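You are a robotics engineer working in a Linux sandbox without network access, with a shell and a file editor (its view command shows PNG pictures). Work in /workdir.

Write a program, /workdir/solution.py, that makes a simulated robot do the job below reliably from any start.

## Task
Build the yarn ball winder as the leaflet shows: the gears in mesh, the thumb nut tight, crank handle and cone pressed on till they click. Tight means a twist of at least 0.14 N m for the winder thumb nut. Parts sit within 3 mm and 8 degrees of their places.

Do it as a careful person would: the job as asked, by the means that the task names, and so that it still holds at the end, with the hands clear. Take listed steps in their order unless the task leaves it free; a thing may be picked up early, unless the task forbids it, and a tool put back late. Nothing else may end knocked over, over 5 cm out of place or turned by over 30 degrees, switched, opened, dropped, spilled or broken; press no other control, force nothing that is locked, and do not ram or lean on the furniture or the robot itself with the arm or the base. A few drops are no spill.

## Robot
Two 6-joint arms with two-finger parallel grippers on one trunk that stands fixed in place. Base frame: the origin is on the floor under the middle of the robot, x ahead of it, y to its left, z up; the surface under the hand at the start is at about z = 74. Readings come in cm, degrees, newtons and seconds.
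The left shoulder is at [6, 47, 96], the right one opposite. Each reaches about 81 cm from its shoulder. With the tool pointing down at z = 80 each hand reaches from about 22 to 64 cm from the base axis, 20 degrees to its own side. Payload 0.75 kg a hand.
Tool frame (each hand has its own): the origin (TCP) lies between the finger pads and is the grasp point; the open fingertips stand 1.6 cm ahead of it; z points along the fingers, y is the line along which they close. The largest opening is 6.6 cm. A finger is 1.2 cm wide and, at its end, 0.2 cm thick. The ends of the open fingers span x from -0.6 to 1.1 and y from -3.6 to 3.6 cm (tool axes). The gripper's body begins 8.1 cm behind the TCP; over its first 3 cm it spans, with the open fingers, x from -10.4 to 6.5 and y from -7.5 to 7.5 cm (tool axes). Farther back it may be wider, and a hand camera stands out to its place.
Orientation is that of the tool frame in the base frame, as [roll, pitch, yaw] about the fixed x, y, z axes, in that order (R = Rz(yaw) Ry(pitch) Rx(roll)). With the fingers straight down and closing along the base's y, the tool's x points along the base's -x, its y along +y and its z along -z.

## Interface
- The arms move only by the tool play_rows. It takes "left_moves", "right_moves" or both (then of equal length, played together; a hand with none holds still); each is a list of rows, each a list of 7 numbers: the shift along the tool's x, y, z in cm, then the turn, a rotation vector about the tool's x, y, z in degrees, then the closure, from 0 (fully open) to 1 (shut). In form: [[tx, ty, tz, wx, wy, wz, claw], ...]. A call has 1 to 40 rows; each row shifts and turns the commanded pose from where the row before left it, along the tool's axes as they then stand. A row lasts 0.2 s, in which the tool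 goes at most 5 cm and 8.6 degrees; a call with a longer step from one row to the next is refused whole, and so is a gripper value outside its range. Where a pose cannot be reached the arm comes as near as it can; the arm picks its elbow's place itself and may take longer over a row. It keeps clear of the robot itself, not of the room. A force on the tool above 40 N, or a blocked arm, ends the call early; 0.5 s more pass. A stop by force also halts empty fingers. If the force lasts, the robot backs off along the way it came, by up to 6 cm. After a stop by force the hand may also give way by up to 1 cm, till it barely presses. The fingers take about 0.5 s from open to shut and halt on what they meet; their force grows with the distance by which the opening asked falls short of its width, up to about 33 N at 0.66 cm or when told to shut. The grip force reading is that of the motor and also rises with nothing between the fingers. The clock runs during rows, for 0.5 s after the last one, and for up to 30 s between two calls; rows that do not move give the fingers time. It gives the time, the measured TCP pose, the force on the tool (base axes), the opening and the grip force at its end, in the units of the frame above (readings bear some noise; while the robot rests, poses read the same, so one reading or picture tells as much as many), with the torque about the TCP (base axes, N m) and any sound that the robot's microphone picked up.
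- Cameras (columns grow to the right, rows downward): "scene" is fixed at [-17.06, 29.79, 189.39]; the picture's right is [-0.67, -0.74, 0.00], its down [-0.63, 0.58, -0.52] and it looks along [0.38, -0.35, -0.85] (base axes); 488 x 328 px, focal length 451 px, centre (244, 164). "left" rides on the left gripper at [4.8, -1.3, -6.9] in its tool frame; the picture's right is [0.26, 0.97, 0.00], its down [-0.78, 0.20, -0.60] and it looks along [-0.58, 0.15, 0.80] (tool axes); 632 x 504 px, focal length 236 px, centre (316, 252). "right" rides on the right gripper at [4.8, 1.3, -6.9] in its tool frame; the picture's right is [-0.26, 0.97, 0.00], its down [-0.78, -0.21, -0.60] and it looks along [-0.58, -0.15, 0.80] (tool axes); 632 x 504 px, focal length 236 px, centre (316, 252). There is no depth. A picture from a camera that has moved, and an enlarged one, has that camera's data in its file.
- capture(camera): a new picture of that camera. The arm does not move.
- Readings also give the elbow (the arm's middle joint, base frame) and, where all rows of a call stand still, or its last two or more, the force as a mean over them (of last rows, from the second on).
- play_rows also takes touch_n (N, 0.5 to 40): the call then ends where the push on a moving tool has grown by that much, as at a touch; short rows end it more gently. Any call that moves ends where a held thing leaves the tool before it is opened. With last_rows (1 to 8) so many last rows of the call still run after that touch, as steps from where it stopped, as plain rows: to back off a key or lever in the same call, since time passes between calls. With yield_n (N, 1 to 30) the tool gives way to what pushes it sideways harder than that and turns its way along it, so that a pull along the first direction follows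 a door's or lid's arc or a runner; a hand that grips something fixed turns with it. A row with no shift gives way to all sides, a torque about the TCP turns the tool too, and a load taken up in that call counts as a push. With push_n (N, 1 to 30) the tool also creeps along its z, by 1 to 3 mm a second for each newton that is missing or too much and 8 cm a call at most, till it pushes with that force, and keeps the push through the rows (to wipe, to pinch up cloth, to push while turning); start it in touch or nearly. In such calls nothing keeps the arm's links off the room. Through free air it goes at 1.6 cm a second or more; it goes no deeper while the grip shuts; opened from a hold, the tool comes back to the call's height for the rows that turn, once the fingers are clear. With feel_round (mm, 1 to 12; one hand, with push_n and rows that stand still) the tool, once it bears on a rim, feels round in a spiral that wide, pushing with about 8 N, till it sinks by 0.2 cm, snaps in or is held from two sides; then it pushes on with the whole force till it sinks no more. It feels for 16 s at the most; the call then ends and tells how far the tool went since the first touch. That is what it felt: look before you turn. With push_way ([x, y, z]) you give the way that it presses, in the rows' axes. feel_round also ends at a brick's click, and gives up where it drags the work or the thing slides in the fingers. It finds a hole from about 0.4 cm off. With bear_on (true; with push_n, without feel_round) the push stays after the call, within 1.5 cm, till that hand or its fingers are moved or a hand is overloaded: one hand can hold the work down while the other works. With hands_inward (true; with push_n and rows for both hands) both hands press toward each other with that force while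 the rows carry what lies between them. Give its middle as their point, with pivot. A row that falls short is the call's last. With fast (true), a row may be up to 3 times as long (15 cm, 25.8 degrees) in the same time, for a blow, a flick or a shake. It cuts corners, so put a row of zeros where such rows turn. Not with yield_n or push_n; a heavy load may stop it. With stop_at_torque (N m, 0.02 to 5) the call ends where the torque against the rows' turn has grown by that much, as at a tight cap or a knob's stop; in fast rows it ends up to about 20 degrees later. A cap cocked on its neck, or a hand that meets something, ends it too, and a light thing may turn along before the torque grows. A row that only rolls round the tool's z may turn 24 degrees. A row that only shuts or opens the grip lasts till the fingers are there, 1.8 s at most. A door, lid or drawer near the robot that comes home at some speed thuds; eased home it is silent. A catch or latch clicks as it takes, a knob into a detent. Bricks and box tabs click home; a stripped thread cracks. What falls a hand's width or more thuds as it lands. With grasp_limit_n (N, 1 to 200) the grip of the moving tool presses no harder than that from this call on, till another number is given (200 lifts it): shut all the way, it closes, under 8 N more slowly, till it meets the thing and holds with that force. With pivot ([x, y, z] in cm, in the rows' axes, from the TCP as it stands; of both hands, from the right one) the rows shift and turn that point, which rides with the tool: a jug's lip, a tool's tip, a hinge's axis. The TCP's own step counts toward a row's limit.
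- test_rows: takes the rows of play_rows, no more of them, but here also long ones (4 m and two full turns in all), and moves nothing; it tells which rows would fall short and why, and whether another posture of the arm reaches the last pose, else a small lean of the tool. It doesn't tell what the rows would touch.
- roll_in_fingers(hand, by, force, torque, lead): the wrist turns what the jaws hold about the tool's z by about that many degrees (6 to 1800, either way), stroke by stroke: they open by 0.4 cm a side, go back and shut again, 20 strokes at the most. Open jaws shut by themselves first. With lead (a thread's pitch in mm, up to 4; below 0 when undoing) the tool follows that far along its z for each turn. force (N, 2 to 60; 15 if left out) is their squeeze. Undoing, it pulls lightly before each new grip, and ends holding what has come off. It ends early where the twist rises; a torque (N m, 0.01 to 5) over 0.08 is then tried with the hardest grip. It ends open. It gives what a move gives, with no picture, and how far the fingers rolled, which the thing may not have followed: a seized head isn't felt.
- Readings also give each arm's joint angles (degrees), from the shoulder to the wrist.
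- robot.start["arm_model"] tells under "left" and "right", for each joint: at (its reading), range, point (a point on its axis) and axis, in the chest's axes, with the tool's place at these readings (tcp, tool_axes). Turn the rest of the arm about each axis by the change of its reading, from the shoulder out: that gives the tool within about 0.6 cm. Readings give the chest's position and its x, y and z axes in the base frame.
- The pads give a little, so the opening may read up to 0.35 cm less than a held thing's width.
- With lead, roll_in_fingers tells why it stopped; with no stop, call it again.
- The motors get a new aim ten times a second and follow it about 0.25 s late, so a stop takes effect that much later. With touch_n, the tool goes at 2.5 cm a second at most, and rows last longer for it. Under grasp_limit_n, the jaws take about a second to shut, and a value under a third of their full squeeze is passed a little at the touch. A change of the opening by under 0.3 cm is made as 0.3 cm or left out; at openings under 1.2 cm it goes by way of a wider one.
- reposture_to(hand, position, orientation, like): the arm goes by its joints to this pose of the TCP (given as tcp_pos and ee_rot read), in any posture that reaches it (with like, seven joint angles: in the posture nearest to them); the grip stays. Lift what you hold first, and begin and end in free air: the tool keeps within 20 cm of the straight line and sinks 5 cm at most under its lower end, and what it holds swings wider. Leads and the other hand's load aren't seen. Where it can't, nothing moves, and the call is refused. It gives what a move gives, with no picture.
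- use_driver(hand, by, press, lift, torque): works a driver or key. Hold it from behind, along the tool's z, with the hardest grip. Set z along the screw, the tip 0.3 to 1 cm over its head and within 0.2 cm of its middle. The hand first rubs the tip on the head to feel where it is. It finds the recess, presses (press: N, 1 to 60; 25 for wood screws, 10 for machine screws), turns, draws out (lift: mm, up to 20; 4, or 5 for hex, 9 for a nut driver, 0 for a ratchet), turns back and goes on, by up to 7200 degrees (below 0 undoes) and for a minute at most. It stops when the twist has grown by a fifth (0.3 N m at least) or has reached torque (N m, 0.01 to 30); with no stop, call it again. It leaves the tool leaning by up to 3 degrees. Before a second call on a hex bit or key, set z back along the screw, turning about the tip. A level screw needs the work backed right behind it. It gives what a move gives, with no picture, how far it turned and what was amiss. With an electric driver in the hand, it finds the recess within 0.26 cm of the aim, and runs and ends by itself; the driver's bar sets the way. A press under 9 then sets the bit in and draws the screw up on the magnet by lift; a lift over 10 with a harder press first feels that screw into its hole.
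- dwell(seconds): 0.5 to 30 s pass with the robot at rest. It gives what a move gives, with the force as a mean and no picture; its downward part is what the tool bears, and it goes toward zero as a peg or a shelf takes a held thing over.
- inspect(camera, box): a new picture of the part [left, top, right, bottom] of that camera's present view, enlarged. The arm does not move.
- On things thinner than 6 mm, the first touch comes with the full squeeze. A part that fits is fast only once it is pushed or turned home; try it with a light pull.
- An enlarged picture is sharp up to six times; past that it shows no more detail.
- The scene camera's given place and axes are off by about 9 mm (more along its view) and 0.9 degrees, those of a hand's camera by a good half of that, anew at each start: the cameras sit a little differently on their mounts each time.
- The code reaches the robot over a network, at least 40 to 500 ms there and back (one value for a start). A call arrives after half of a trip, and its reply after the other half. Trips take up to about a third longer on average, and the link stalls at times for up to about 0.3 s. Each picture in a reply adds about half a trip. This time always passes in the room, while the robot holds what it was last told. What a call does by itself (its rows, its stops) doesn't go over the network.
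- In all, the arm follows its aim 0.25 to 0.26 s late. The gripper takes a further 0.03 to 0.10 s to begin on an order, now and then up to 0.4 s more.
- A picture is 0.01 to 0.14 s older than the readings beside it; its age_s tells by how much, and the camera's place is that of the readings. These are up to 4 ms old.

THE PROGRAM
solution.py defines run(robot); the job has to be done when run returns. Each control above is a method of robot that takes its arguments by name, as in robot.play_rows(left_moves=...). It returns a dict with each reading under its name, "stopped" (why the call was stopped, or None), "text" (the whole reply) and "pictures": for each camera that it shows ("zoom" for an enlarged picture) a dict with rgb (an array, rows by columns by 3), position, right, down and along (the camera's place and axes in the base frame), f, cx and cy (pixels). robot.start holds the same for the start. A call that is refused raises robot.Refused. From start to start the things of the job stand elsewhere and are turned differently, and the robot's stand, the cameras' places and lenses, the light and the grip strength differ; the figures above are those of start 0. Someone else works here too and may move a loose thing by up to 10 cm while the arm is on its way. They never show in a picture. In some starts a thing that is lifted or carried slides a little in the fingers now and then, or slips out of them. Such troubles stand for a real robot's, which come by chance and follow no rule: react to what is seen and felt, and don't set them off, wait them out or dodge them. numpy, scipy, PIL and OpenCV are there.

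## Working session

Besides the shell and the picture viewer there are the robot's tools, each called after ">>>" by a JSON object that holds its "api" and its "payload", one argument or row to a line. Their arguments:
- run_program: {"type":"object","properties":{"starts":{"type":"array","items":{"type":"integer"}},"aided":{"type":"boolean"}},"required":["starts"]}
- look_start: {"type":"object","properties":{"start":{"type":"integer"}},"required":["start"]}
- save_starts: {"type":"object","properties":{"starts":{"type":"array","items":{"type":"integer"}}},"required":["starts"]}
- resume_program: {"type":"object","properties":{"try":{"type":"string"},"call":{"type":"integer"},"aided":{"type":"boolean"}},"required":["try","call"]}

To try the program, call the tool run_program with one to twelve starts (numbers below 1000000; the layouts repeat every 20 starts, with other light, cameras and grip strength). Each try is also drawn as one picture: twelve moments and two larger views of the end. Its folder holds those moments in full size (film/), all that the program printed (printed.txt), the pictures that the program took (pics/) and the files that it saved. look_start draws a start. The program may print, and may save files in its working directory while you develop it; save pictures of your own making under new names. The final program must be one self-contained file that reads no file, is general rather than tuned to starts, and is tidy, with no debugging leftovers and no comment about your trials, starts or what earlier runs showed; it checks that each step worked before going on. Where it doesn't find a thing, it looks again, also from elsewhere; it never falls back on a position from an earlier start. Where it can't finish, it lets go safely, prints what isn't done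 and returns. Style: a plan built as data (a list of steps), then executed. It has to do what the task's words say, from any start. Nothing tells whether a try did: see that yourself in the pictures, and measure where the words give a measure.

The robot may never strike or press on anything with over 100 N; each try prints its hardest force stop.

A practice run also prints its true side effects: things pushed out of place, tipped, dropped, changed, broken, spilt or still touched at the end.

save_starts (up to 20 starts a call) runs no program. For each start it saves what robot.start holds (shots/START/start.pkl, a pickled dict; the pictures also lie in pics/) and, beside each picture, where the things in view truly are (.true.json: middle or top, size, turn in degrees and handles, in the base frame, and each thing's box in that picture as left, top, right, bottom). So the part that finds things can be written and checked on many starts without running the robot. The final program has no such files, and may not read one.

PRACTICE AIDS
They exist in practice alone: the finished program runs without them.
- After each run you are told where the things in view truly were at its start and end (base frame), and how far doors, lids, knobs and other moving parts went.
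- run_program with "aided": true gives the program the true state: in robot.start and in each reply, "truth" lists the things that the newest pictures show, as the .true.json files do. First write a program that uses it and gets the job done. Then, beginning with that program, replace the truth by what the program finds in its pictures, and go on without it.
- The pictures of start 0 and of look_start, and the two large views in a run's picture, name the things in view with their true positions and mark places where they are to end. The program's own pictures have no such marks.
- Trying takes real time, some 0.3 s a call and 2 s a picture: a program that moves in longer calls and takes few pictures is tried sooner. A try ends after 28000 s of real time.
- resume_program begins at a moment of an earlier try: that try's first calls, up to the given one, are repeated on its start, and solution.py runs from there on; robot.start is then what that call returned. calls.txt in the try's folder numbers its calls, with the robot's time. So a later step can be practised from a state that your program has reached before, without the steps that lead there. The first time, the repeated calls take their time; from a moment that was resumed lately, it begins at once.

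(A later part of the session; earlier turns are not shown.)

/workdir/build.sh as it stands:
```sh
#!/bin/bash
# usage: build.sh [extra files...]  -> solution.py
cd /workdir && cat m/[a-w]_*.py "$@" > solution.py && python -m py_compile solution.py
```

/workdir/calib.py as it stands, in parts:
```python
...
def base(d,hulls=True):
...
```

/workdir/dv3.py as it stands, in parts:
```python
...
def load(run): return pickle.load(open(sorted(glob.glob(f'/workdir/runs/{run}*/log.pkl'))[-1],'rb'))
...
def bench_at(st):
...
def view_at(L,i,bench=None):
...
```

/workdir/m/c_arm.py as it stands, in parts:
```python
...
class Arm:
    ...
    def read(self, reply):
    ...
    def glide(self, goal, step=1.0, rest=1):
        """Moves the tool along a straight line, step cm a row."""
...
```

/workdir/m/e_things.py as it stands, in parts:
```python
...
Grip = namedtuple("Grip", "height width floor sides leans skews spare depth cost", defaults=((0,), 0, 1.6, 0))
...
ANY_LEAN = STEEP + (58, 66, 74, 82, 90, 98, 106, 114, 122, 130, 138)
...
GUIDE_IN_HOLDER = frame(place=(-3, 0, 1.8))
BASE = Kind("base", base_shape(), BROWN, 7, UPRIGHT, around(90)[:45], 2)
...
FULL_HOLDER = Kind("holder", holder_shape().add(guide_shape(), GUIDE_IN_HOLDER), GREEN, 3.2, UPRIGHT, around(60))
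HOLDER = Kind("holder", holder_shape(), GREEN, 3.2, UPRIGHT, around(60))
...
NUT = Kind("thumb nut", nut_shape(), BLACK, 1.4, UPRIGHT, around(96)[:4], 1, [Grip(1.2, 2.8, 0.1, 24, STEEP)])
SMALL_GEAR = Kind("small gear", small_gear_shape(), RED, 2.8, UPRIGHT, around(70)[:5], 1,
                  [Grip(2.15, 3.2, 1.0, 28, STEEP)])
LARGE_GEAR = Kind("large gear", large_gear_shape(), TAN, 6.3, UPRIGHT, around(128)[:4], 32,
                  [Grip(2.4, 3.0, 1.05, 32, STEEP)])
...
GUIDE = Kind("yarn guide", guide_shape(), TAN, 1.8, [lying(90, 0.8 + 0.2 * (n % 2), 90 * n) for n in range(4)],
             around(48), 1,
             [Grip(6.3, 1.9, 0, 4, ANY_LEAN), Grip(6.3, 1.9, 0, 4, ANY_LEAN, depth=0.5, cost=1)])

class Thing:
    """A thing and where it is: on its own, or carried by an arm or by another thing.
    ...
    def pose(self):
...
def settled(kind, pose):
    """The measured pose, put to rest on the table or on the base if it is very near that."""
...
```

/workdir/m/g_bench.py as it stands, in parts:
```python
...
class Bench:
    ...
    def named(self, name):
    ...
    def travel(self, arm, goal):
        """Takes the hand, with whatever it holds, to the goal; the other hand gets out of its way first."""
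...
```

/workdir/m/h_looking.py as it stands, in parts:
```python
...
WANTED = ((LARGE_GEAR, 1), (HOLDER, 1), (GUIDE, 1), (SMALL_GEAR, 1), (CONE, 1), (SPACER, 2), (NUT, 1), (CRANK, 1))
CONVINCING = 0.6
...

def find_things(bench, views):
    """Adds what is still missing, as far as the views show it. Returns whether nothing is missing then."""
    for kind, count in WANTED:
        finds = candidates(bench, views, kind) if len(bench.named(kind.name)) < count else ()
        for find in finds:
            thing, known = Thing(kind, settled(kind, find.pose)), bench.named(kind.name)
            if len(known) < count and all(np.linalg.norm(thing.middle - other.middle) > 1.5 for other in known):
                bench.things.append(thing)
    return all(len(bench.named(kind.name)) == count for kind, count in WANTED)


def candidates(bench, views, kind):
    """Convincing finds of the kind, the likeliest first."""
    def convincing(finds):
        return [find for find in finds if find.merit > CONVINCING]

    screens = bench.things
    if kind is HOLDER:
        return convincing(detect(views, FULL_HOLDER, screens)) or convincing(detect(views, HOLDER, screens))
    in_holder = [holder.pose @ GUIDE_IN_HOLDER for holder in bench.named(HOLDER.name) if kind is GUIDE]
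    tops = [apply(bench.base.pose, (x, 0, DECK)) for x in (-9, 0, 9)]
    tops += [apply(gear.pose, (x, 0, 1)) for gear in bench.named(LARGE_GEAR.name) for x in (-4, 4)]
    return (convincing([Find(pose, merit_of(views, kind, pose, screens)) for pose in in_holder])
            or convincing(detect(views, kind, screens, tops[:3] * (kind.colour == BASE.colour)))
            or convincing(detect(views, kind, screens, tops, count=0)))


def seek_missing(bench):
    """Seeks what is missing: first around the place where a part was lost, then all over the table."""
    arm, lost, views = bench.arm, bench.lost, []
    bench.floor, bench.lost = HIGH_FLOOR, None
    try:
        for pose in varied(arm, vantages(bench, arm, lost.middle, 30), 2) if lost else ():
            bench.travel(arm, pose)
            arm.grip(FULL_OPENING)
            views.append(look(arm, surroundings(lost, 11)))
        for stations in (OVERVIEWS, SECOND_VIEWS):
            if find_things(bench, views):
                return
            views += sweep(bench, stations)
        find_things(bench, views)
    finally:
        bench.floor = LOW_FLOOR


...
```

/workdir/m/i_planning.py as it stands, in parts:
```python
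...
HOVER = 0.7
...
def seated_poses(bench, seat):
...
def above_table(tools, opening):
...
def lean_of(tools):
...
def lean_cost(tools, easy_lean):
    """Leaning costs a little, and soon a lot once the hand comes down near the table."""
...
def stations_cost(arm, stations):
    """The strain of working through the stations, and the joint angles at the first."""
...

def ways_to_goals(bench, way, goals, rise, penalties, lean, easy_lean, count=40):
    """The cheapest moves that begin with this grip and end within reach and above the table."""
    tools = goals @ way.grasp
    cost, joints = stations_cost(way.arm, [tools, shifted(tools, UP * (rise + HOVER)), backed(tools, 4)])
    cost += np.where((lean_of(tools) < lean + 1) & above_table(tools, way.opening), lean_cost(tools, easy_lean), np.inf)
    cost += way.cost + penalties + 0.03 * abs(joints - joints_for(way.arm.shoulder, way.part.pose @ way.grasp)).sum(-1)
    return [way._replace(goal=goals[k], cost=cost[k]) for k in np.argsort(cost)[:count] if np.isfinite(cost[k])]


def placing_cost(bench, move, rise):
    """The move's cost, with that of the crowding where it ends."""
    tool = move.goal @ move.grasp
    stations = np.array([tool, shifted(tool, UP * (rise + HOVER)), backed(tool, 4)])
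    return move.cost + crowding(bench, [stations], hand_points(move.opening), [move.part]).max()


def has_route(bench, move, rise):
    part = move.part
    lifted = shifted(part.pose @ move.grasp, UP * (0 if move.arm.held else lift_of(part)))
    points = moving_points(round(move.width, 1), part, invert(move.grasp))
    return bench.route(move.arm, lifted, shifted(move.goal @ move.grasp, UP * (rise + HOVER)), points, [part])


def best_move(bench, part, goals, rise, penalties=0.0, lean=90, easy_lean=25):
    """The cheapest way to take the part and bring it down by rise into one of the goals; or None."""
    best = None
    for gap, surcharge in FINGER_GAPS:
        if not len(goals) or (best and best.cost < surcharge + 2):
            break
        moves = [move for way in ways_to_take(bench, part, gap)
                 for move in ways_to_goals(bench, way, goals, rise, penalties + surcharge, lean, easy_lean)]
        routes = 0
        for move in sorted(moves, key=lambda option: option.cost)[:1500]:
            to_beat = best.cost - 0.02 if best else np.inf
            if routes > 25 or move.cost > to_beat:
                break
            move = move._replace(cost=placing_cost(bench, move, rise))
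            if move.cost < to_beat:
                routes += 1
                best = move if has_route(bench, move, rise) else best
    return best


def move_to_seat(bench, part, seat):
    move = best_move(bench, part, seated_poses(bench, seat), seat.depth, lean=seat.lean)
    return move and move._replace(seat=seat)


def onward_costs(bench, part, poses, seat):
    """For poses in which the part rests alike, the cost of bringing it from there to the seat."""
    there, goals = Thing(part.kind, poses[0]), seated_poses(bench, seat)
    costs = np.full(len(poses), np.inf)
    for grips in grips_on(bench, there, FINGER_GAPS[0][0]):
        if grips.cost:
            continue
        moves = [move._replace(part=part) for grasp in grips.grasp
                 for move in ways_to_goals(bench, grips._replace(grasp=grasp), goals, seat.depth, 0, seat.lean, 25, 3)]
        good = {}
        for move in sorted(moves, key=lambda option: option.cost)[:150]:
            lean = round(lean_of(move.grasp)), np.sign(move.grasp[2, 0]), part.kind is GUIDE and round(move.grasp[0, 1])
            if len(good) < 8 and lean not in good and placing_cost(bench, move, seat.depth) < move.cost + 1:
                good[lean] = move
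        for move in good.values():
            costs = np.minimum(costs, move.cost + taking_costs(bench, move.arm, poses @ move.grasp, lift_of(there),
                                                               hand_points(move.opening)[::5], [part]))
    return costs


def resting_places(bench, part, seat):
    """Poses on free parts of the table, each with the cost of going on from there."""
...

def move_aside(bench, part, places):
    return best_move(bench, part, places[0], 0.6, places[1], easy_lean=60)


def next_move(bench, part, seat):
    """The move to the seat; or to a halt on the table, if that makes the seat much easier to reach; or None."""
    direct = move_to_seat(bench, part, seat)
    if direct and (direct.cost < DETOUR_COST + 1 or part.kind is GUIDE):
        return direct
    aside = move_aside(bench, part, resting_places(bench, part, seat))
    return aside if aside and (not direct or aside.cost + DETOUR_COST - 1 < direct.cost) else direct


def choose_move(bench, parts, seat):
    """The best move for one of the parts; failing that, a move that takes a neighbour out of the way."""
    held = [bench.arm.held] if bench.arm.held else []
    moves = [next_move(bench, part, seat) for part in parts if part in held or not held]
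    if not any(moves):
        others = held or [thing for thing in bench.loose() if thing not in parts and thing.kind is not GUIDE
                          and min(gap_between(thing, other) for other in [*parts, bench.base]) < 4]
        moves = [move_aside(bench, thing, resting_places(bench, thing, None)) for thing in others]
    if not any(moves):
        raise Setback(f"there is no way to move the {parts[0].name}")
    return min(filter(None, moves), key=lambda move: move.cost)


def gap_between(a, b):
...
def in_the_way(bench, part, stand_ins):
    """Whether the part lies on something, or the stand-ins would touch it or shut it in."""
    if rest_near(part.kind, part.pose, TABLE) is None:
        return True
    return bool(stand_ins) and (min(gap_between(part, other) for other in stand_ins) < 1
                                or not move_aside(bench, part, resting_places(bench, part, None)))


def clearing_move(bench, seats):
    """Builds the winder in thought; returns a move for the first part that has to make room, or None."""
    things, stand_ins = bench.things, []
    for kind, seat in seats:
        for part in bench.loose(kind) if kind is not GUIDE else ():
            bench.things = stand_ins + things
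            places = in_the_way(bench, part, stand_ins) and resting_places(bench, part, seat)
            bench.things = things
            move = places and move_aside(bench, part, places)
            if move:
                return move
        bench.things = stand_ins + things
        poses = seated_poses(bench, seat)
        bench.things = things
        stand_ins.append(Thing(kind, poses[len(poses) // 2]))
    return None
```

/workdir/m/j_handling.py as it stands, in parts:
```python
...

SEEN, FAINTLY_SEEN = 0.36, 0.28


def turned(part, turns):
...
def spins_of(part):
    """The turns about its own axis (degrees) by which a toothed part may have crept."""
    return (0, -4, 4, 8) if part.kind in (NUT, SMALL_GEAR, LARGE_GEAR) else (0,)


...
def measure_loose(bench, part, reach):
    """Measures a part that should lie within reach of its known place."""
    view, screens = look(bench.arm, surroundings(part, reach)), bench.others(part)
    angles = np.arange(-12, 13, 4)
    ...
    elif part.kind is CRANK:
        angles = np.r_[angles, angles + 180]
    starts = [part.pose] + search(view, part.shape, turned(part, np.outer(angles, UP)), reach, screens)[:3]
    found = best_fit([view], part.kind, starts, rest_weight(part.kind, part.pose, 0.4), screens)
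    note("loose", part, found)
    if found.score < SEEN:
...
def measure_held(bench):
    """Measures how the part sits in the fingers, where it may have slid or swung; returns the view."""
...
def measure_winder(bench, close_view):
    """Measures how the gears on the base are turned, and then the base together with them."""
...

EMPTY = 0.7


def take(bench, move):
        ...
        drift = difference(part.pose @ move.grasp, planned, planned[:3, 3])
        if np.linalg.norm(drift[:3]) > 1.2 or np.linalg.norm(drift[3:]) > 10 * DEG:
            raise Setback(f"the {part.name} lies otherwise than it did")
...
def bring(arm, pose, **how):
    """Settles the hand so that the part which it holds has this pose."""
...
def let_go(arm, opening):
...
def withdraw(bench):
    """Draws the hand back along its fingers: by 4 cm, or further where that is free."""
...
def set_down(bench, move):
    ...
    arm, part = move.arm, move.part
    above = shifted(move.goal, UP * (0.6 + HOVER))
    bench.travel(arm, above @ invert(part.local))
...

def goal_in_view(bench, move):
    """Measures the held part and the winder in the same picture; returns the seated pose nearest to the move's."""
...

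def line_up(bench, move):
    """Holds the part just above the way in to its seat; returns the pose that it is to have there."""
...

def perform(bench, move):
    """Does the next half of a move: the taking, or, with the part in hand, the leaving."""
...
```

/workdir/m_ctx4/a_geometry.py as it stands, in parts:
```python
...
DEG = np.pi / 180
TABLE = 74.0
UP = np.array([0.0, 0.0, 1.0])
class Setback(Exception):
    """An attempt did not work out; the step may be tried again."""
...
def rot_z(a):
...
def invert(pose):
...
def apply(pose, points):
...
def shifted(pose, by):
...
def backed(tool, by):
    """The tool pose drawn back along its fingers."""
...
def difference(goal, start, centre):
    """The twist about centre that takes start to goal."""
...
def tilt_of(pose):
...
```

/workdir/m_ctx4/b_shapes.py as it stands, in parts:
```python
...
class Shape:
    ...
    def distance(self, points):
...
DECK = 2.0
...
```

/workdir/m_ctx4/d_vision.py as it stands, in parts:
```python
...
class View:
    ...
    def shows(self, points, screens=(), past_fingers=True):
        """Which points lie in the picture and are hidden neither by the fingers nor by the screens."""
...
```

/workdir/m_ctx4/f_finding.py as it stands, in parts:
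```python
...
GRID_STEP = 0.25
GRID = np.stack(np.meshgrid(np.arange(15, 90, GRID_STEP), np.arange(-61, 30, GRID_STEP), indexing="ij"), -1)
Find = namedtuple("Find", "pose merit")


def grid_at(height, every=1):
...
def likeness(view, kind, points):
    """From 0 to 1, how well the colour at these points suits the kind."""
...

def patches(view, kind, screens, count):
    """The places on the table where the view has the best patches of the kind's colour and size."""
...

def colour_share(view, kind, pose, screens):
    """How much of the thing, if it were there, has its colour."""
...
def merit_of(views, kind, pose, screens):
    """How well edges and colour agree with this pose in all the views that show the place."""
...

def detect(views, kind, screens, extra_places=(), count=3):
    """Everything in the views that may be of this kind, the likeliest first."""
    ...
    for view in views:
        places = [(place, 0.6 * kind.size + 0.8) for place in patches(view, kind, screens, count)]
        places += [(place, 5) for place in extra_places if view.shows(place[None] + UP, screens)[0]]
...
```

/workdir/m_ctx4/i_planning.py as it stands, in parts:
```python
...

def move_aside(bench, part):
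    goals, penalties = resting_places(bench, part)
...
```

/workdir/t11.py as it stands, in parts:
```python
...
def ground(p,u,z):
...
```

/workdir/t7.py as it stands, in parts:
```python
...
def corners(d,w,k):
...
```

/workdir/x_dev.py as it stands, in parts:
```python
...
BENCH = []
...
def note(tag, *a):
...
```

```bash
cd /workdir && python - <<'E'
import re
def sub(f,a,b):
    s=open(f).read(); assert s.count(a)==1,(f,a,s.count(a)); open(f,'w').write(s.replace(a,b))
open('ed.py','w').write('''def sub(f,a,b):
    f='/workdir/m/'+[x for x in __import__('os').listdir('/workdir/m') if x.startswith(f)][0]
    s=open(f).read(); assert s.count(a)==1,(f,a,s.count(a)); open(f,'w').write(s.replace(a,b))
def between(f,a,b,new):
    f='/workdir/m/'+[x for x in __import__('os').listdir('/workdir/m') if x.startswith(f)][0]
    s=open(f).read(); i=s.index(a); j=s.index(b,i) if b else len(s); open(f,'w').write(s[:i]+new+s[j:])
''')
from ed import *
sub('e_','[Grip(6.3, 1.9, 0, 4, ANY_LEAN), Grip(6.3, 1.9, 0, 4, ANY_LEAN, depth=0.5, cost=1)])',
 '[Grip(3.4, 1.9, 0, 4, ANY_LEAN), Grip(4.8, 1.9, 0, 4, ANY_LEAN, cost=0.5),\n              Grip(6.3, 1.9, 0, 4, ANY_LEAN, cost=1), Grip(6.3, 1.9, 0, 4, ANY_LEAN, depth=0.5, cost=2)])')
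sub('i_','        if grips.cost:\n','        if grips.cost >= 2:\n')
sub('i_','''def ways_to_goals(bench, way, goals, rise, penalties, lean, easy_lean, count=40):
    """The cheapest moves that begin with this grip and end within reach and above the table."""
    tools = goals @ way.grasp
    cost, joints = stations_cost(way.arm, [tools, shifted(tools, UP * (rise + HOVER)), backed(tools, 4)])
    cost += np.where((lean_of(tools) < lean + 1) & above_table(tools, way.opening), lean_cost(tools, easy_lean), np.inf)
''','''def blindness(way):
    """The cost of a grip in which the camera looks along a tall part, so that its lower end is hidden."""
    eye, heights = (way.grasp @ way.arm.given_mount)[:3, 3], way.part.shape.corners[:, 2]
    return 0.5 * np.ptp(heights) * max(1 - np.arctan2(np.hypot(*eye[:2]), eye[2] - heights.min()) / (20 * DEG), 0)


def rise_at(seat):
    """From how far above its goal a part comes straight down: on a seat, or (None) on the table."""
    return HOVER + (seat.depth if seat else 0.6)


def ways_to_goals(way, goals, penalties, seat, count=40):
    """The cheapest moves that begin with this grip and end within reach and above the table."""
    tools = goals @ way.grasp
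    cost, joints = stations_cost(way.arm, [tools, shifted(tools, UP * rise_at(seat)), backed(tools, 4)])
    cost += lean_cost(tools, 25) + blindness(way) if seat else lean_cost(tools, 60)
    cost[(lean_of(tools) > (seat.lean if seat else 90) + 1) | ~above_table(tools, way.opening)] = np.inf
''')
sub('i_','way._replace(goal=goals[k], cost=cost[k]) for k in np.argsort(cost)[:count] if np.isfinite(cost[k])]','way._replace(goal=goals[k], cost=cost[k], seat=seat)\n            for k in np.argsort(cost)[:count] if np.isfinite(cost[k])]')
sub('i_','def placing_cost(bench, move, rise):','def placing_cost(bench, move):')
sub('i_','shifted(tool, UP * (rise + HOVER)), backed(tool, 4)])','shifted(tool, UP * rise_at(move.seat)), backed(tool, 4)])')
sub('i_','def has_route(bench, move, rise):','def has_route(bench, move):')
sub('i_','shifted(move.goal @ move.grasp, UP * (rise + HOVER)), points','shifted(move.goal @ move.grasp, UP * rise_at(move.seat)), points')
sub('i_','''def best_move(bench, part, goals, rise, penalties=0.0, lean=90, easy_lean=25):
    """The cheapest way to take the part and bring it down by rise into one of the goals; or None."""''','''def best_move(bench, part, goals, penalties, seat=None):
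    """The cheapest way to take the part and bring it to one of the goals; or None."""''')
sub('i_','ways_to_goals(bench, way, goals, rise, penalties + surcharge, lean, easy_lean)','ways_to_goals(way, goals, penalties + surcharge, seat)')
sub('i_','placing_cost(bench, move, rise))','placing_cost(bench, move))')
sub('i_','has_route(bench, move, rise) else','has_route(bench, move) else')
between('i_','def move_to_seat','def onward_costs','')
sub('i_','ways_to_goals(bench, grips._replace(grasp=grasp), goals, seat.depth, 0, seat.lean, 25, 3)','ways_to_goals(grips._replace(grasp=grasp), goals, 0, seat, 3)')
sub('i_','placing_cost(bench, move, seat.depth) <','placing_cost(bench, move) <')
between('i_','def move_aside','def next_move','''def move_aside(bench, part, seat=None):
    """A move to a free place on the table; if a seat is given, to one from which that is easily reached."""
    return best_move(bench, part, *resting_places(bench, part, seat))


''')
sub('i_','move_to_seat(bench, part, seat)','best_move(bench, part, seated_poses(bench, seat), 0.0, seat)')
sub('i_','move_aside(bench, part, resting_places(bench, part, seat))','move_aside(bench, part, seat)')
sub('i_','move_aside(bench, thing, resting_places(bench, thing, None))','move_aside(bench, thing)')
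sub('i_','''(min(gap_between(part, other) for other in stand_ins) < 1
                                or not move_aside(bench, part, resting_places(bench, part, None)))''','(min(gap_between(part, other) for other in stand_ins) < 1 or not move_aside(bench, part))')
sub('i_','move = places and move_aside(bench, part, places)','move = places and best_move(bench, part, *places)')
sub('l_','move_aside(bench, part, resting_places(bench, part, None))','move_aside(bench, part)')
sub('j_','shifted(move.goal, UP * (0.6 + HOVER))','shifted(move.goal, UP * rise_at(None))')
between('j_','def line_up','def perform','''def line_up(bench, move, aside):
    """Holds the part just above the way in to its seat, but for aside; returns the pose that it then aims at."""
    arm, part = move.arm, move.part
    for _ in range(4):
        goal = shifted(goal_in_view(bench, move), aside)
        above = shifted(goal, UP * rise_at(move.seat))
        miss = difference(above, part.pose, part.pose[:3, 3])
        note("miss", miss[:3], miss[3:] / DEG)
        if np.linalg.norm(miss[:3]) < 0.35 and np.linalg.norm(miss[3:]) < 1.5 * DEG:
            break
        bring(arm, above, within=0.08, step=0.5)
    bring(arm, shifted(goal, UP * (move.seat.depth + 0.35)), within=0.08, tries=3, step=0.2)
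    note("lined", part.pose[:3, 3] - goal[:3, 3])
    return goal


def lower(bench, move, goal, height, step):
    """Lowers the held part to that height over the goal; returns whether it is seen to have slid that far."""
    arm, part, seat = move.arm, move.part, move.seat
    arm.glide(shifted(goal, UP * height) @ invert(part.local), step)
    goal, expected = goal_in_view(bench, move), max(height, seat.catch)
    note("lower", height, part.pose[:3, 3] - goal[:3, 3], difference(part.pose, goal, goal[:3, 3])[3:] / DEG, arm.reply[arm.side + "_wrist_force"])
    return part.pose[2, 3] - goal[2, 3] < expected + min(0.45, 0.6 * (seat.depth - expected))


def insert(bench, move):
    """Finds the way in, in hops; lowers the part as far as it slides by itself, and lets go of it."""
    arm, part, seat = move.arm, move.part, move.seat
    bench.travel(arm, shifted(move.goal, UP * rise_at(seat)) @ invert(part.local))
    for hop in HOPS:
        goal = line_up(bench, move, hop)
        part.seat, bench.heard = seat, ""
        if lower(bench, move, goal, seat.depth - 0.65, 0.1):
            break
        arm.glide(shifted(arm.pose, UP * HOVER), step=0.3)
        part.seat = None
    else:
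        raise Setback(f"the {part.name} does not find its way in")
    if seat.depth - seat.catch > 0.65 and not lower(bench, move, seated_pose(bench, move), seat.catch - 0.2, 0.2):
        raise Setback(f"the {part.name} does not slide on")
    let_go(arm, move.opening)
    withdraw(bench)


''')
sub('j_','part.seat, bench.heard = seat, ""','part.seat = seat')
sub('j_','''    bench.travel(arm, shifted(move.goal, UP * rise_at(seat)) @ invert(part.local))
''','''    bench.travel(arm, shifted(move.goal, UP * rise_at(seat)) @ invert(part.local))
    for either in bench.arms:
        either.heard = ""
''')
between('j_','def goal_in_view','def line_up','''def seated_pose(bench, move):
    """Of the poses that the part may have on its seat, the one nearest to the move's goal."""
    return max(seated_poses(bench, move.seat), key=lambda pose: np.trace(pose[:3, :3].T @ move.goal[:3, :3]))


def goal_in_view(bench, move):
    """Measures the held part and the winder in the same picture; returns the seated pose."""
    measure_winder(bench, measure_held(bench))
    return seated_pose(bench, move)


''')
sub('j_','EMPTY = 0.7\n','EMPTY = 0.7\nHOPS = [0.06 * np.sqrt(n) * rot_z(2.4 * n)[0] for n in (0, 0, *range(1, 15))]\n')
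sub('j_','''        angles = np.r_[angles, angles + 180]
''','''        angles = np.r_[angles, angles + 180]
    elif part.kind in TOOTHED:
        angles = (part.kind.headings - part.kind.headings[2]) / DEG
''')
sub('j_','if part.kind in (NUT, SMALL_GEAR, LARGE_GEAR) else','if part.kind in TOOTHED else')
sub('j_','SEEN, FAINTLY_SEEN = 0.36, 0.28\n','SEEN, FAINTLY_SEEN = 0.36, 0.28\nTOOTHED = (NUT, SMALL_GEAR, LARGE_GEAR)\n')
sub('j_','np.linalg.norm(drift[3:]) > 10 * DEG','np.linalg.norm(drift[3:]) > 12 * DEG')
E
./build.sh x_dev.py x_main.py; python dv3.py 024_start0 "[31,32,33,66,67,68]" 3 .66 0
```

```text
(no output)
```

View /workdir/v/m.png

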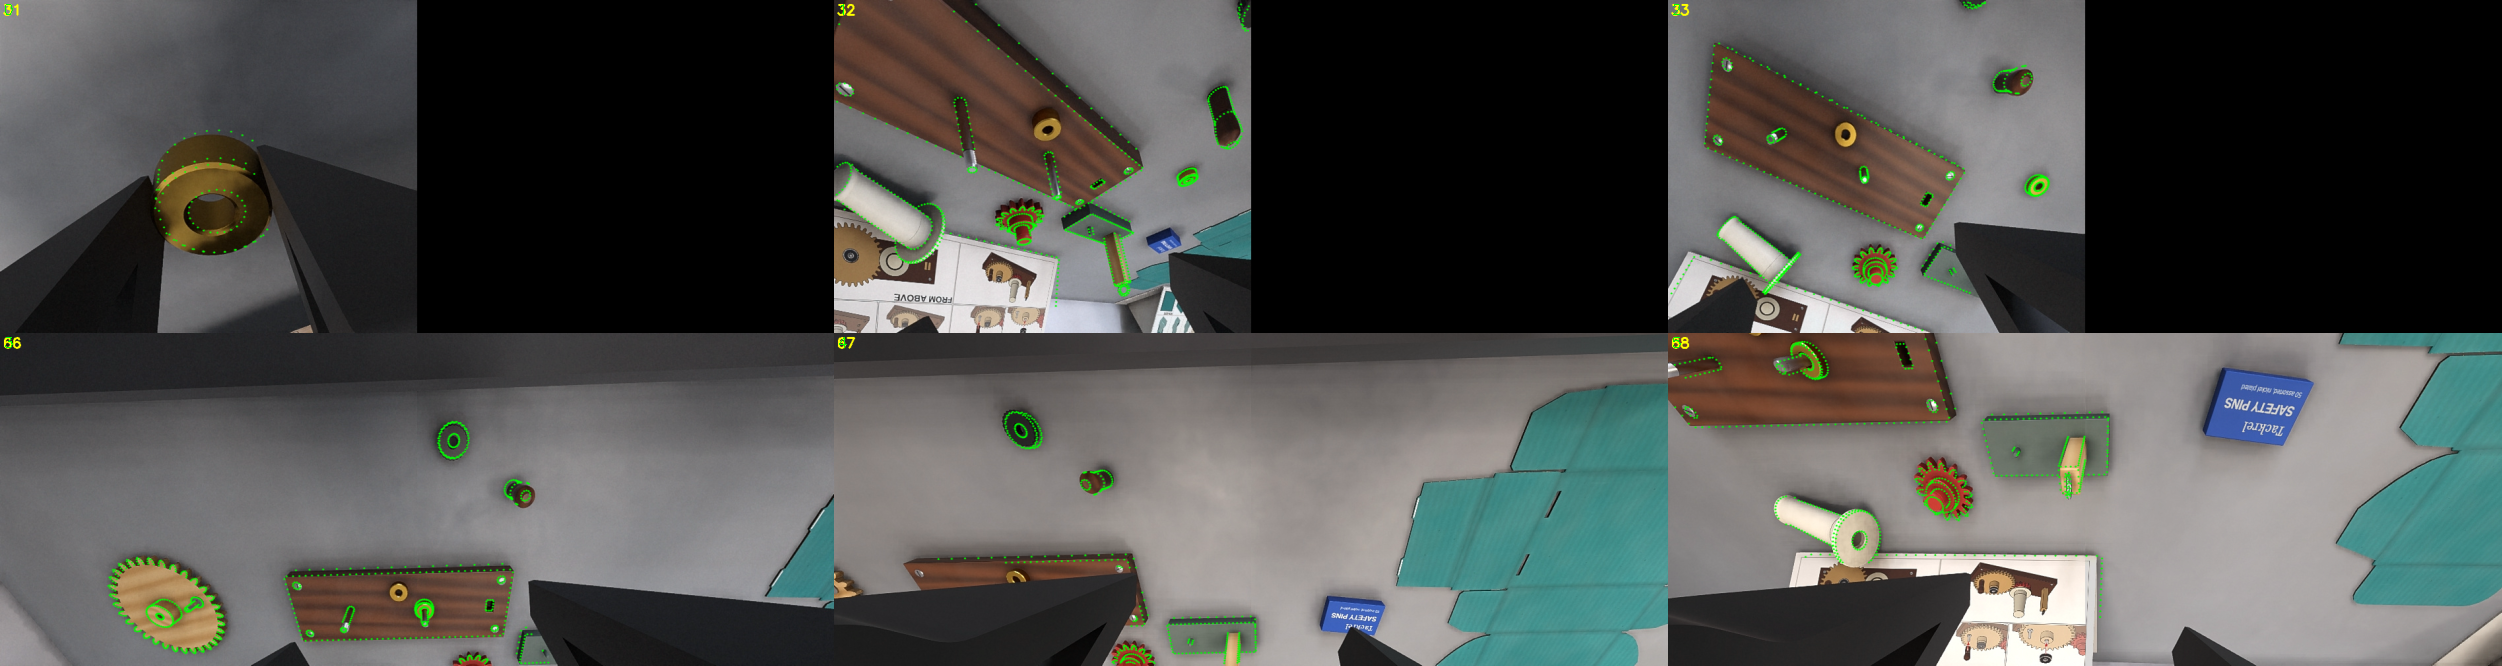

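```bash
cd /workdir && sed -n '1,113p' m/b_shapes.py
```

```text
# ---------------------------------------------------------------- models of the things

class Shape:
    """Convex solids, together with the edges that a camera can see on them."""

    def __init__(self):
        self.faces = []
        self.corners = np.zeros((0, 3))
        self.points = np.zeros((0, 3))
        self.tangents = np.zeros((0, 3))
        self.bulges = np.zeros(0)
        self.flanks = np.zeros((0, 6))

    @property
    def middle(self):
        return (self.corners.min(0) + self.corners.max(0)) / 2

    @property
    def radius(self):
        return np.linalg.norm(self.corners - self.middle, axis=1).max()

    def solid(self, corners):
        self.faces.append(np.unique(ConvexHull(corners).equations.round(5), axis=0))
        self.corners = np.r_[self.corners, corners]
        return self

    def box(self, xs, ys, zs):
        return self.solid([[x, y, z] for x in xs for y in ys for z in zs])

    def lathe(self, profile, at=(0, 0), outline=5):
        """A turned body from (radius, z) pairs, with that many outline points for each stretch."""
        for (r0, z0), (r1, z1) in zip(profile, profile[1:]):
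            if z1 > z0:
                self.solid(np.r_[circle(r0, z0, 16, at), circle(r1, z1, 16, at)])
                for t in (np.arange(outline) + 0.5) / max(outline, 1):
                    row = [*at, r0 + (r1 - r0) * t, z0 + (z1 - z0) * t, (r1 - r0) / (z1 - z0)]
                    self.flanks = np.r_[self.flanks, [row + [-1], row + [1]]]
        return self

    def edge(self, points, tangents, bulge=0.0):
        """With a bulge, the points are the core of a wire, whose outline is seen that far to one side."""
        self.points = np.r_[self.points, points]
        self.tangents = np.r_[self.tangents, unit(tangents)]
        self.bulges = np.r_[self.bulges, np.broadcast_to(bulge, len(points))]
        return self

    def loop(self, points, bulge=0.0):
        return self.edge(points, np.roll(points, -1, 0) - np.roll(points, 1, 0), bulge)

    def ring(self, radius, z, count=32, at=(0, 0)):
        return self.loop(circle(radius, z, count, at))

    def line(self, a, b, count):
        a, b = np.array(a, float), np.array(b, float)
        return self.edge(a + np.outer((np.arange(count) + 0.5) / count, b - a), np.tile(b - a, (count, 1)))

    def rectangle(self, xs, ys, z, counts):
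        for x in xs:
            self.line((x, ys[0], z), (x, ys[1], z), counts[1])
        for y in ys:
            self.line((xs[0], y, z), (xs[1], y, z), counts[0])
        return self

    def teeth(self, count, profile, z):
        """The outline of gear teeth, from (radius, half width) pairs."""
        for angle in around(count):
            for side in (-1, 1):
                flank = np.array([[r, side * w, z] for r, w in profile]) @ rot_z(angle).T
                for a, b in zip(flank, flank[1:]):
                    self.line(a, b, 1)
            self.edge([rot_z(angle) @ [profile[-1][0], 0, z]], rot_z(angle)[:, 1:2].T)
        return self

    def add(self, other, pose):
        """Takes in another shape that stands upright at this pose."""
        for faces in other.faces:
            normals = faces[:, :3] @ pose[:3, :3].T
            self.faces.append(np.c_[normals, faces[:, 3] - normals @ pose[:3, 3]])
        self.corners = np.r_[self.corners, apply(pose, other.corners)]
        flanks = other.flanks.copy()
        flanks[:, [0, 1, 3]] = apply(pose, flanks[:, [0, 1, 3]])
        self.flanks = np.r_[self.flanks, flanks]
        return self.edge(apply(pose, other.points), other.tangents @ pose[:3, :3].T, other.bulges)

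    def outline(self, eye):
        """Points and tangents of the edges, and of the turned bodies' outlines as seen from eye."""
        at, (radius, z, slope, side) = self.flanks[:, :2], self.flanks[:, 2:].T
        towards = eye[:2] - at
        cosine = (radius + slope * (eye[2] - z)) / np.linalg.norm(towards, axis=1)
        angle = np.arctan2(towards[:, 1], towards[:, 0]) + side * np.arccos(np.clip(cosine, -1, 1))
        out = np.c_[np.cos(angle), np.sin(angle)]
        real = abs(cosine) < 1
        points = np.c_[at + out * radius[:, None], z]
        tangents = unit(np.c_[out * slope[:, None], np.ones(len(z))])
        edges = self.points + self.bulges[:, None] * unit(np.cross(self.tangents, eye - self.points))
        return np.r_[edges, points[real]], np.r_[self.tangents, tangents[real]]

    def hides(self, points, eye, margin=-0.01):
        """Which of the points the solids, grown by margin, hide from the eye."""
        hidden = np.zeros(len(points), bool)
        for faces in self.faces:
            a = points @ faces[:, :3].T + faces[:, 3] - margin
            b = faces[:, :3] @ eye + faces[:, 3] - margin
            crossing = a / np.where(a == b, 1e-9, a - b)
            enter = np.where((a > 0) & (b < 0), crossing, 0).max(1)
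            leave = np.where((a < 0) & (b > 0), crossing, 1).min(1)
            hidden |= (enter < leave) & ~((a > 0) & (b > 0)).any(1)
        return hidden

    def distance(self, points):
        return np.min([(points @ faces[:, :3].T + faces[:, 3]).max(1) for faces in self.faces], axis=0)
```

```bash
cd /workdir && python - <<'E'
from ed import *
between('f_','def patches','def colour_share','''def ground(places, things):
    """The places, each at the height of the table or of the flat top of one of the things."""
    points = np.reshape(places, (-1, 3)) * [1, 1, 0] + TABLE * UP
    for thing in things:
        if thing.name in FLAT_TOPS and tilt_of(thing.pose) < 5 * DEG:
            top = thing.pose[2, 3] + FLAT_TOPS[thing.name]
            over = thing.shape.distance(apply(invert(thing.pose), points * [1, 1, 0] + (top - 0.3) * UP)) < 0
            points[over, 2] = np.maximum(points[over, 2], top)
    return points.reshape(np.shape(places))


def patches(view, kind, screens, count, floor=None):
    """The places where the view has the best patches of the kind's colour and size: on the table, or on floor."""
    floor = grid_at(TABLE) if floor is None else floor
    cells = floor + UP * min(apply(kind.rests[0], kind.shape.middle)[2], 2)
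    shown = view.shows(cells[::2, ::2].reshape(-1, 3), screens).reshape(cells[::2, ::2].shape[:2]).astype(np.float32)
    shown = cv2.erode(cv2.resize(shown, GRID.shape[1::-1]), np.ones((3, 3)))
    like = (likeness(view, kind, cells) * shown).astype(np.float32)
    sigma = kind.size / GRID_STEP
    merit = cv2.GaussianBlur(like, (0, 0), 0.55 * sigma) - 1.2 * cv2.GaussianBlur(like, (0, 0), 1.5 * sigma)
    places = []
    while len(places) < count and merit.max() > 0.04:
        places.append(floor[np.unravel_index(merit.argmax(), merit.shape)])
        merit[np.linalg.norm(GRID - places[-1][:2], axis=2) < 1.3 * kind.size + 0.5] = 0
    return places


''')
sub('f_','Find = namedtuple("Find", "pose merit")\n','FLAT_TOPS = {BASE.name: DECK, HOLDER.name: 1.8, LARGE_GEAR.name: 1.0}\nFind = namedtuple("Find", "pose merit")\n')
sub('f_','def detect(views, kind, screens, extra_places=(), count=3):','def detect(views, kind, screens, extra_places=(), count=3, floor=None):')
sub('f_','patches(view, kind, screens, count)]','patches(view, kind, screens, count, floor)]')
between('h_','def find_things','def seek_missing','''def find_things(bench, views):
    """Adds what is still missing, as far as the views show it. Returns whether nothing is missing then."""
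    for kind, count in WANTED:
        finds = candidates(bench, views, kind)
        while len(bench.named(kind.name)) < count and (find := next(finds, None)):
            thing = Thing(kind, settled(kind, find.pose))
            if find.merit > CONVINCING and all(np.linalg.norm(thing.middle - other.middle) > 1.5
                                               for other in bench.named(kind.name)):
                note("found", thing, find.merit, thing.middle, tilt_of(thing.pose) / DEG)
                bench.things.append(thing)
    return all(len(bench.named(kind.name)) == count for kind, count in WANTED)


def candidates(bench, views, kind):
    """What may be of the kind: first where it is to be expected, then wherever it may have fallen."""
    screens = bench.things
    if kind is HOLDER:
        yield from detect(views, FULL_HOLDER, screens)
    for holder in bench.named(HOLDER.name) if kind is GUIDE else ():
        yield Find(holder.pose @ GUIDE_IN_HOLDER, merit_of(views, kind, holder.pose @ GUIDE_IN_HOLDER, screens))
    tops = [apply(bench.base.pose, (x, 0, DECK)) for x in (-9, 0, 9)]
    yield from detect(views, kind, screens, tops * (kind.colour == BASE.colour))
    tops += [apply(gear.pose, (x, 0, 1)) for gear in bench.named(LARGE_GEAR.name) for x in (-4, 4)]
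    yield from detect(views, kind, screens, tops, 5, ground(grid_at(TABLE), screens))


''')
E
./build.sh x_dev.py x_main.py; cat > t30.py <<'E'
from dv3 import *
L=load('024_start0'); b=bench_at(L['views'][33]['state']); BENCH.append(b); b.robot.calls=0
views=[view_at(L,i,b)[1] for i in (32,33)]
t=time.time(); print(find_things(b,views),time.time()-t)
E
python t30.py
```

```text
c0 v-1 found spacer 1.00 [ 36.3  -12.01  76.5 ] 0.00
True 1.150590181350708
```

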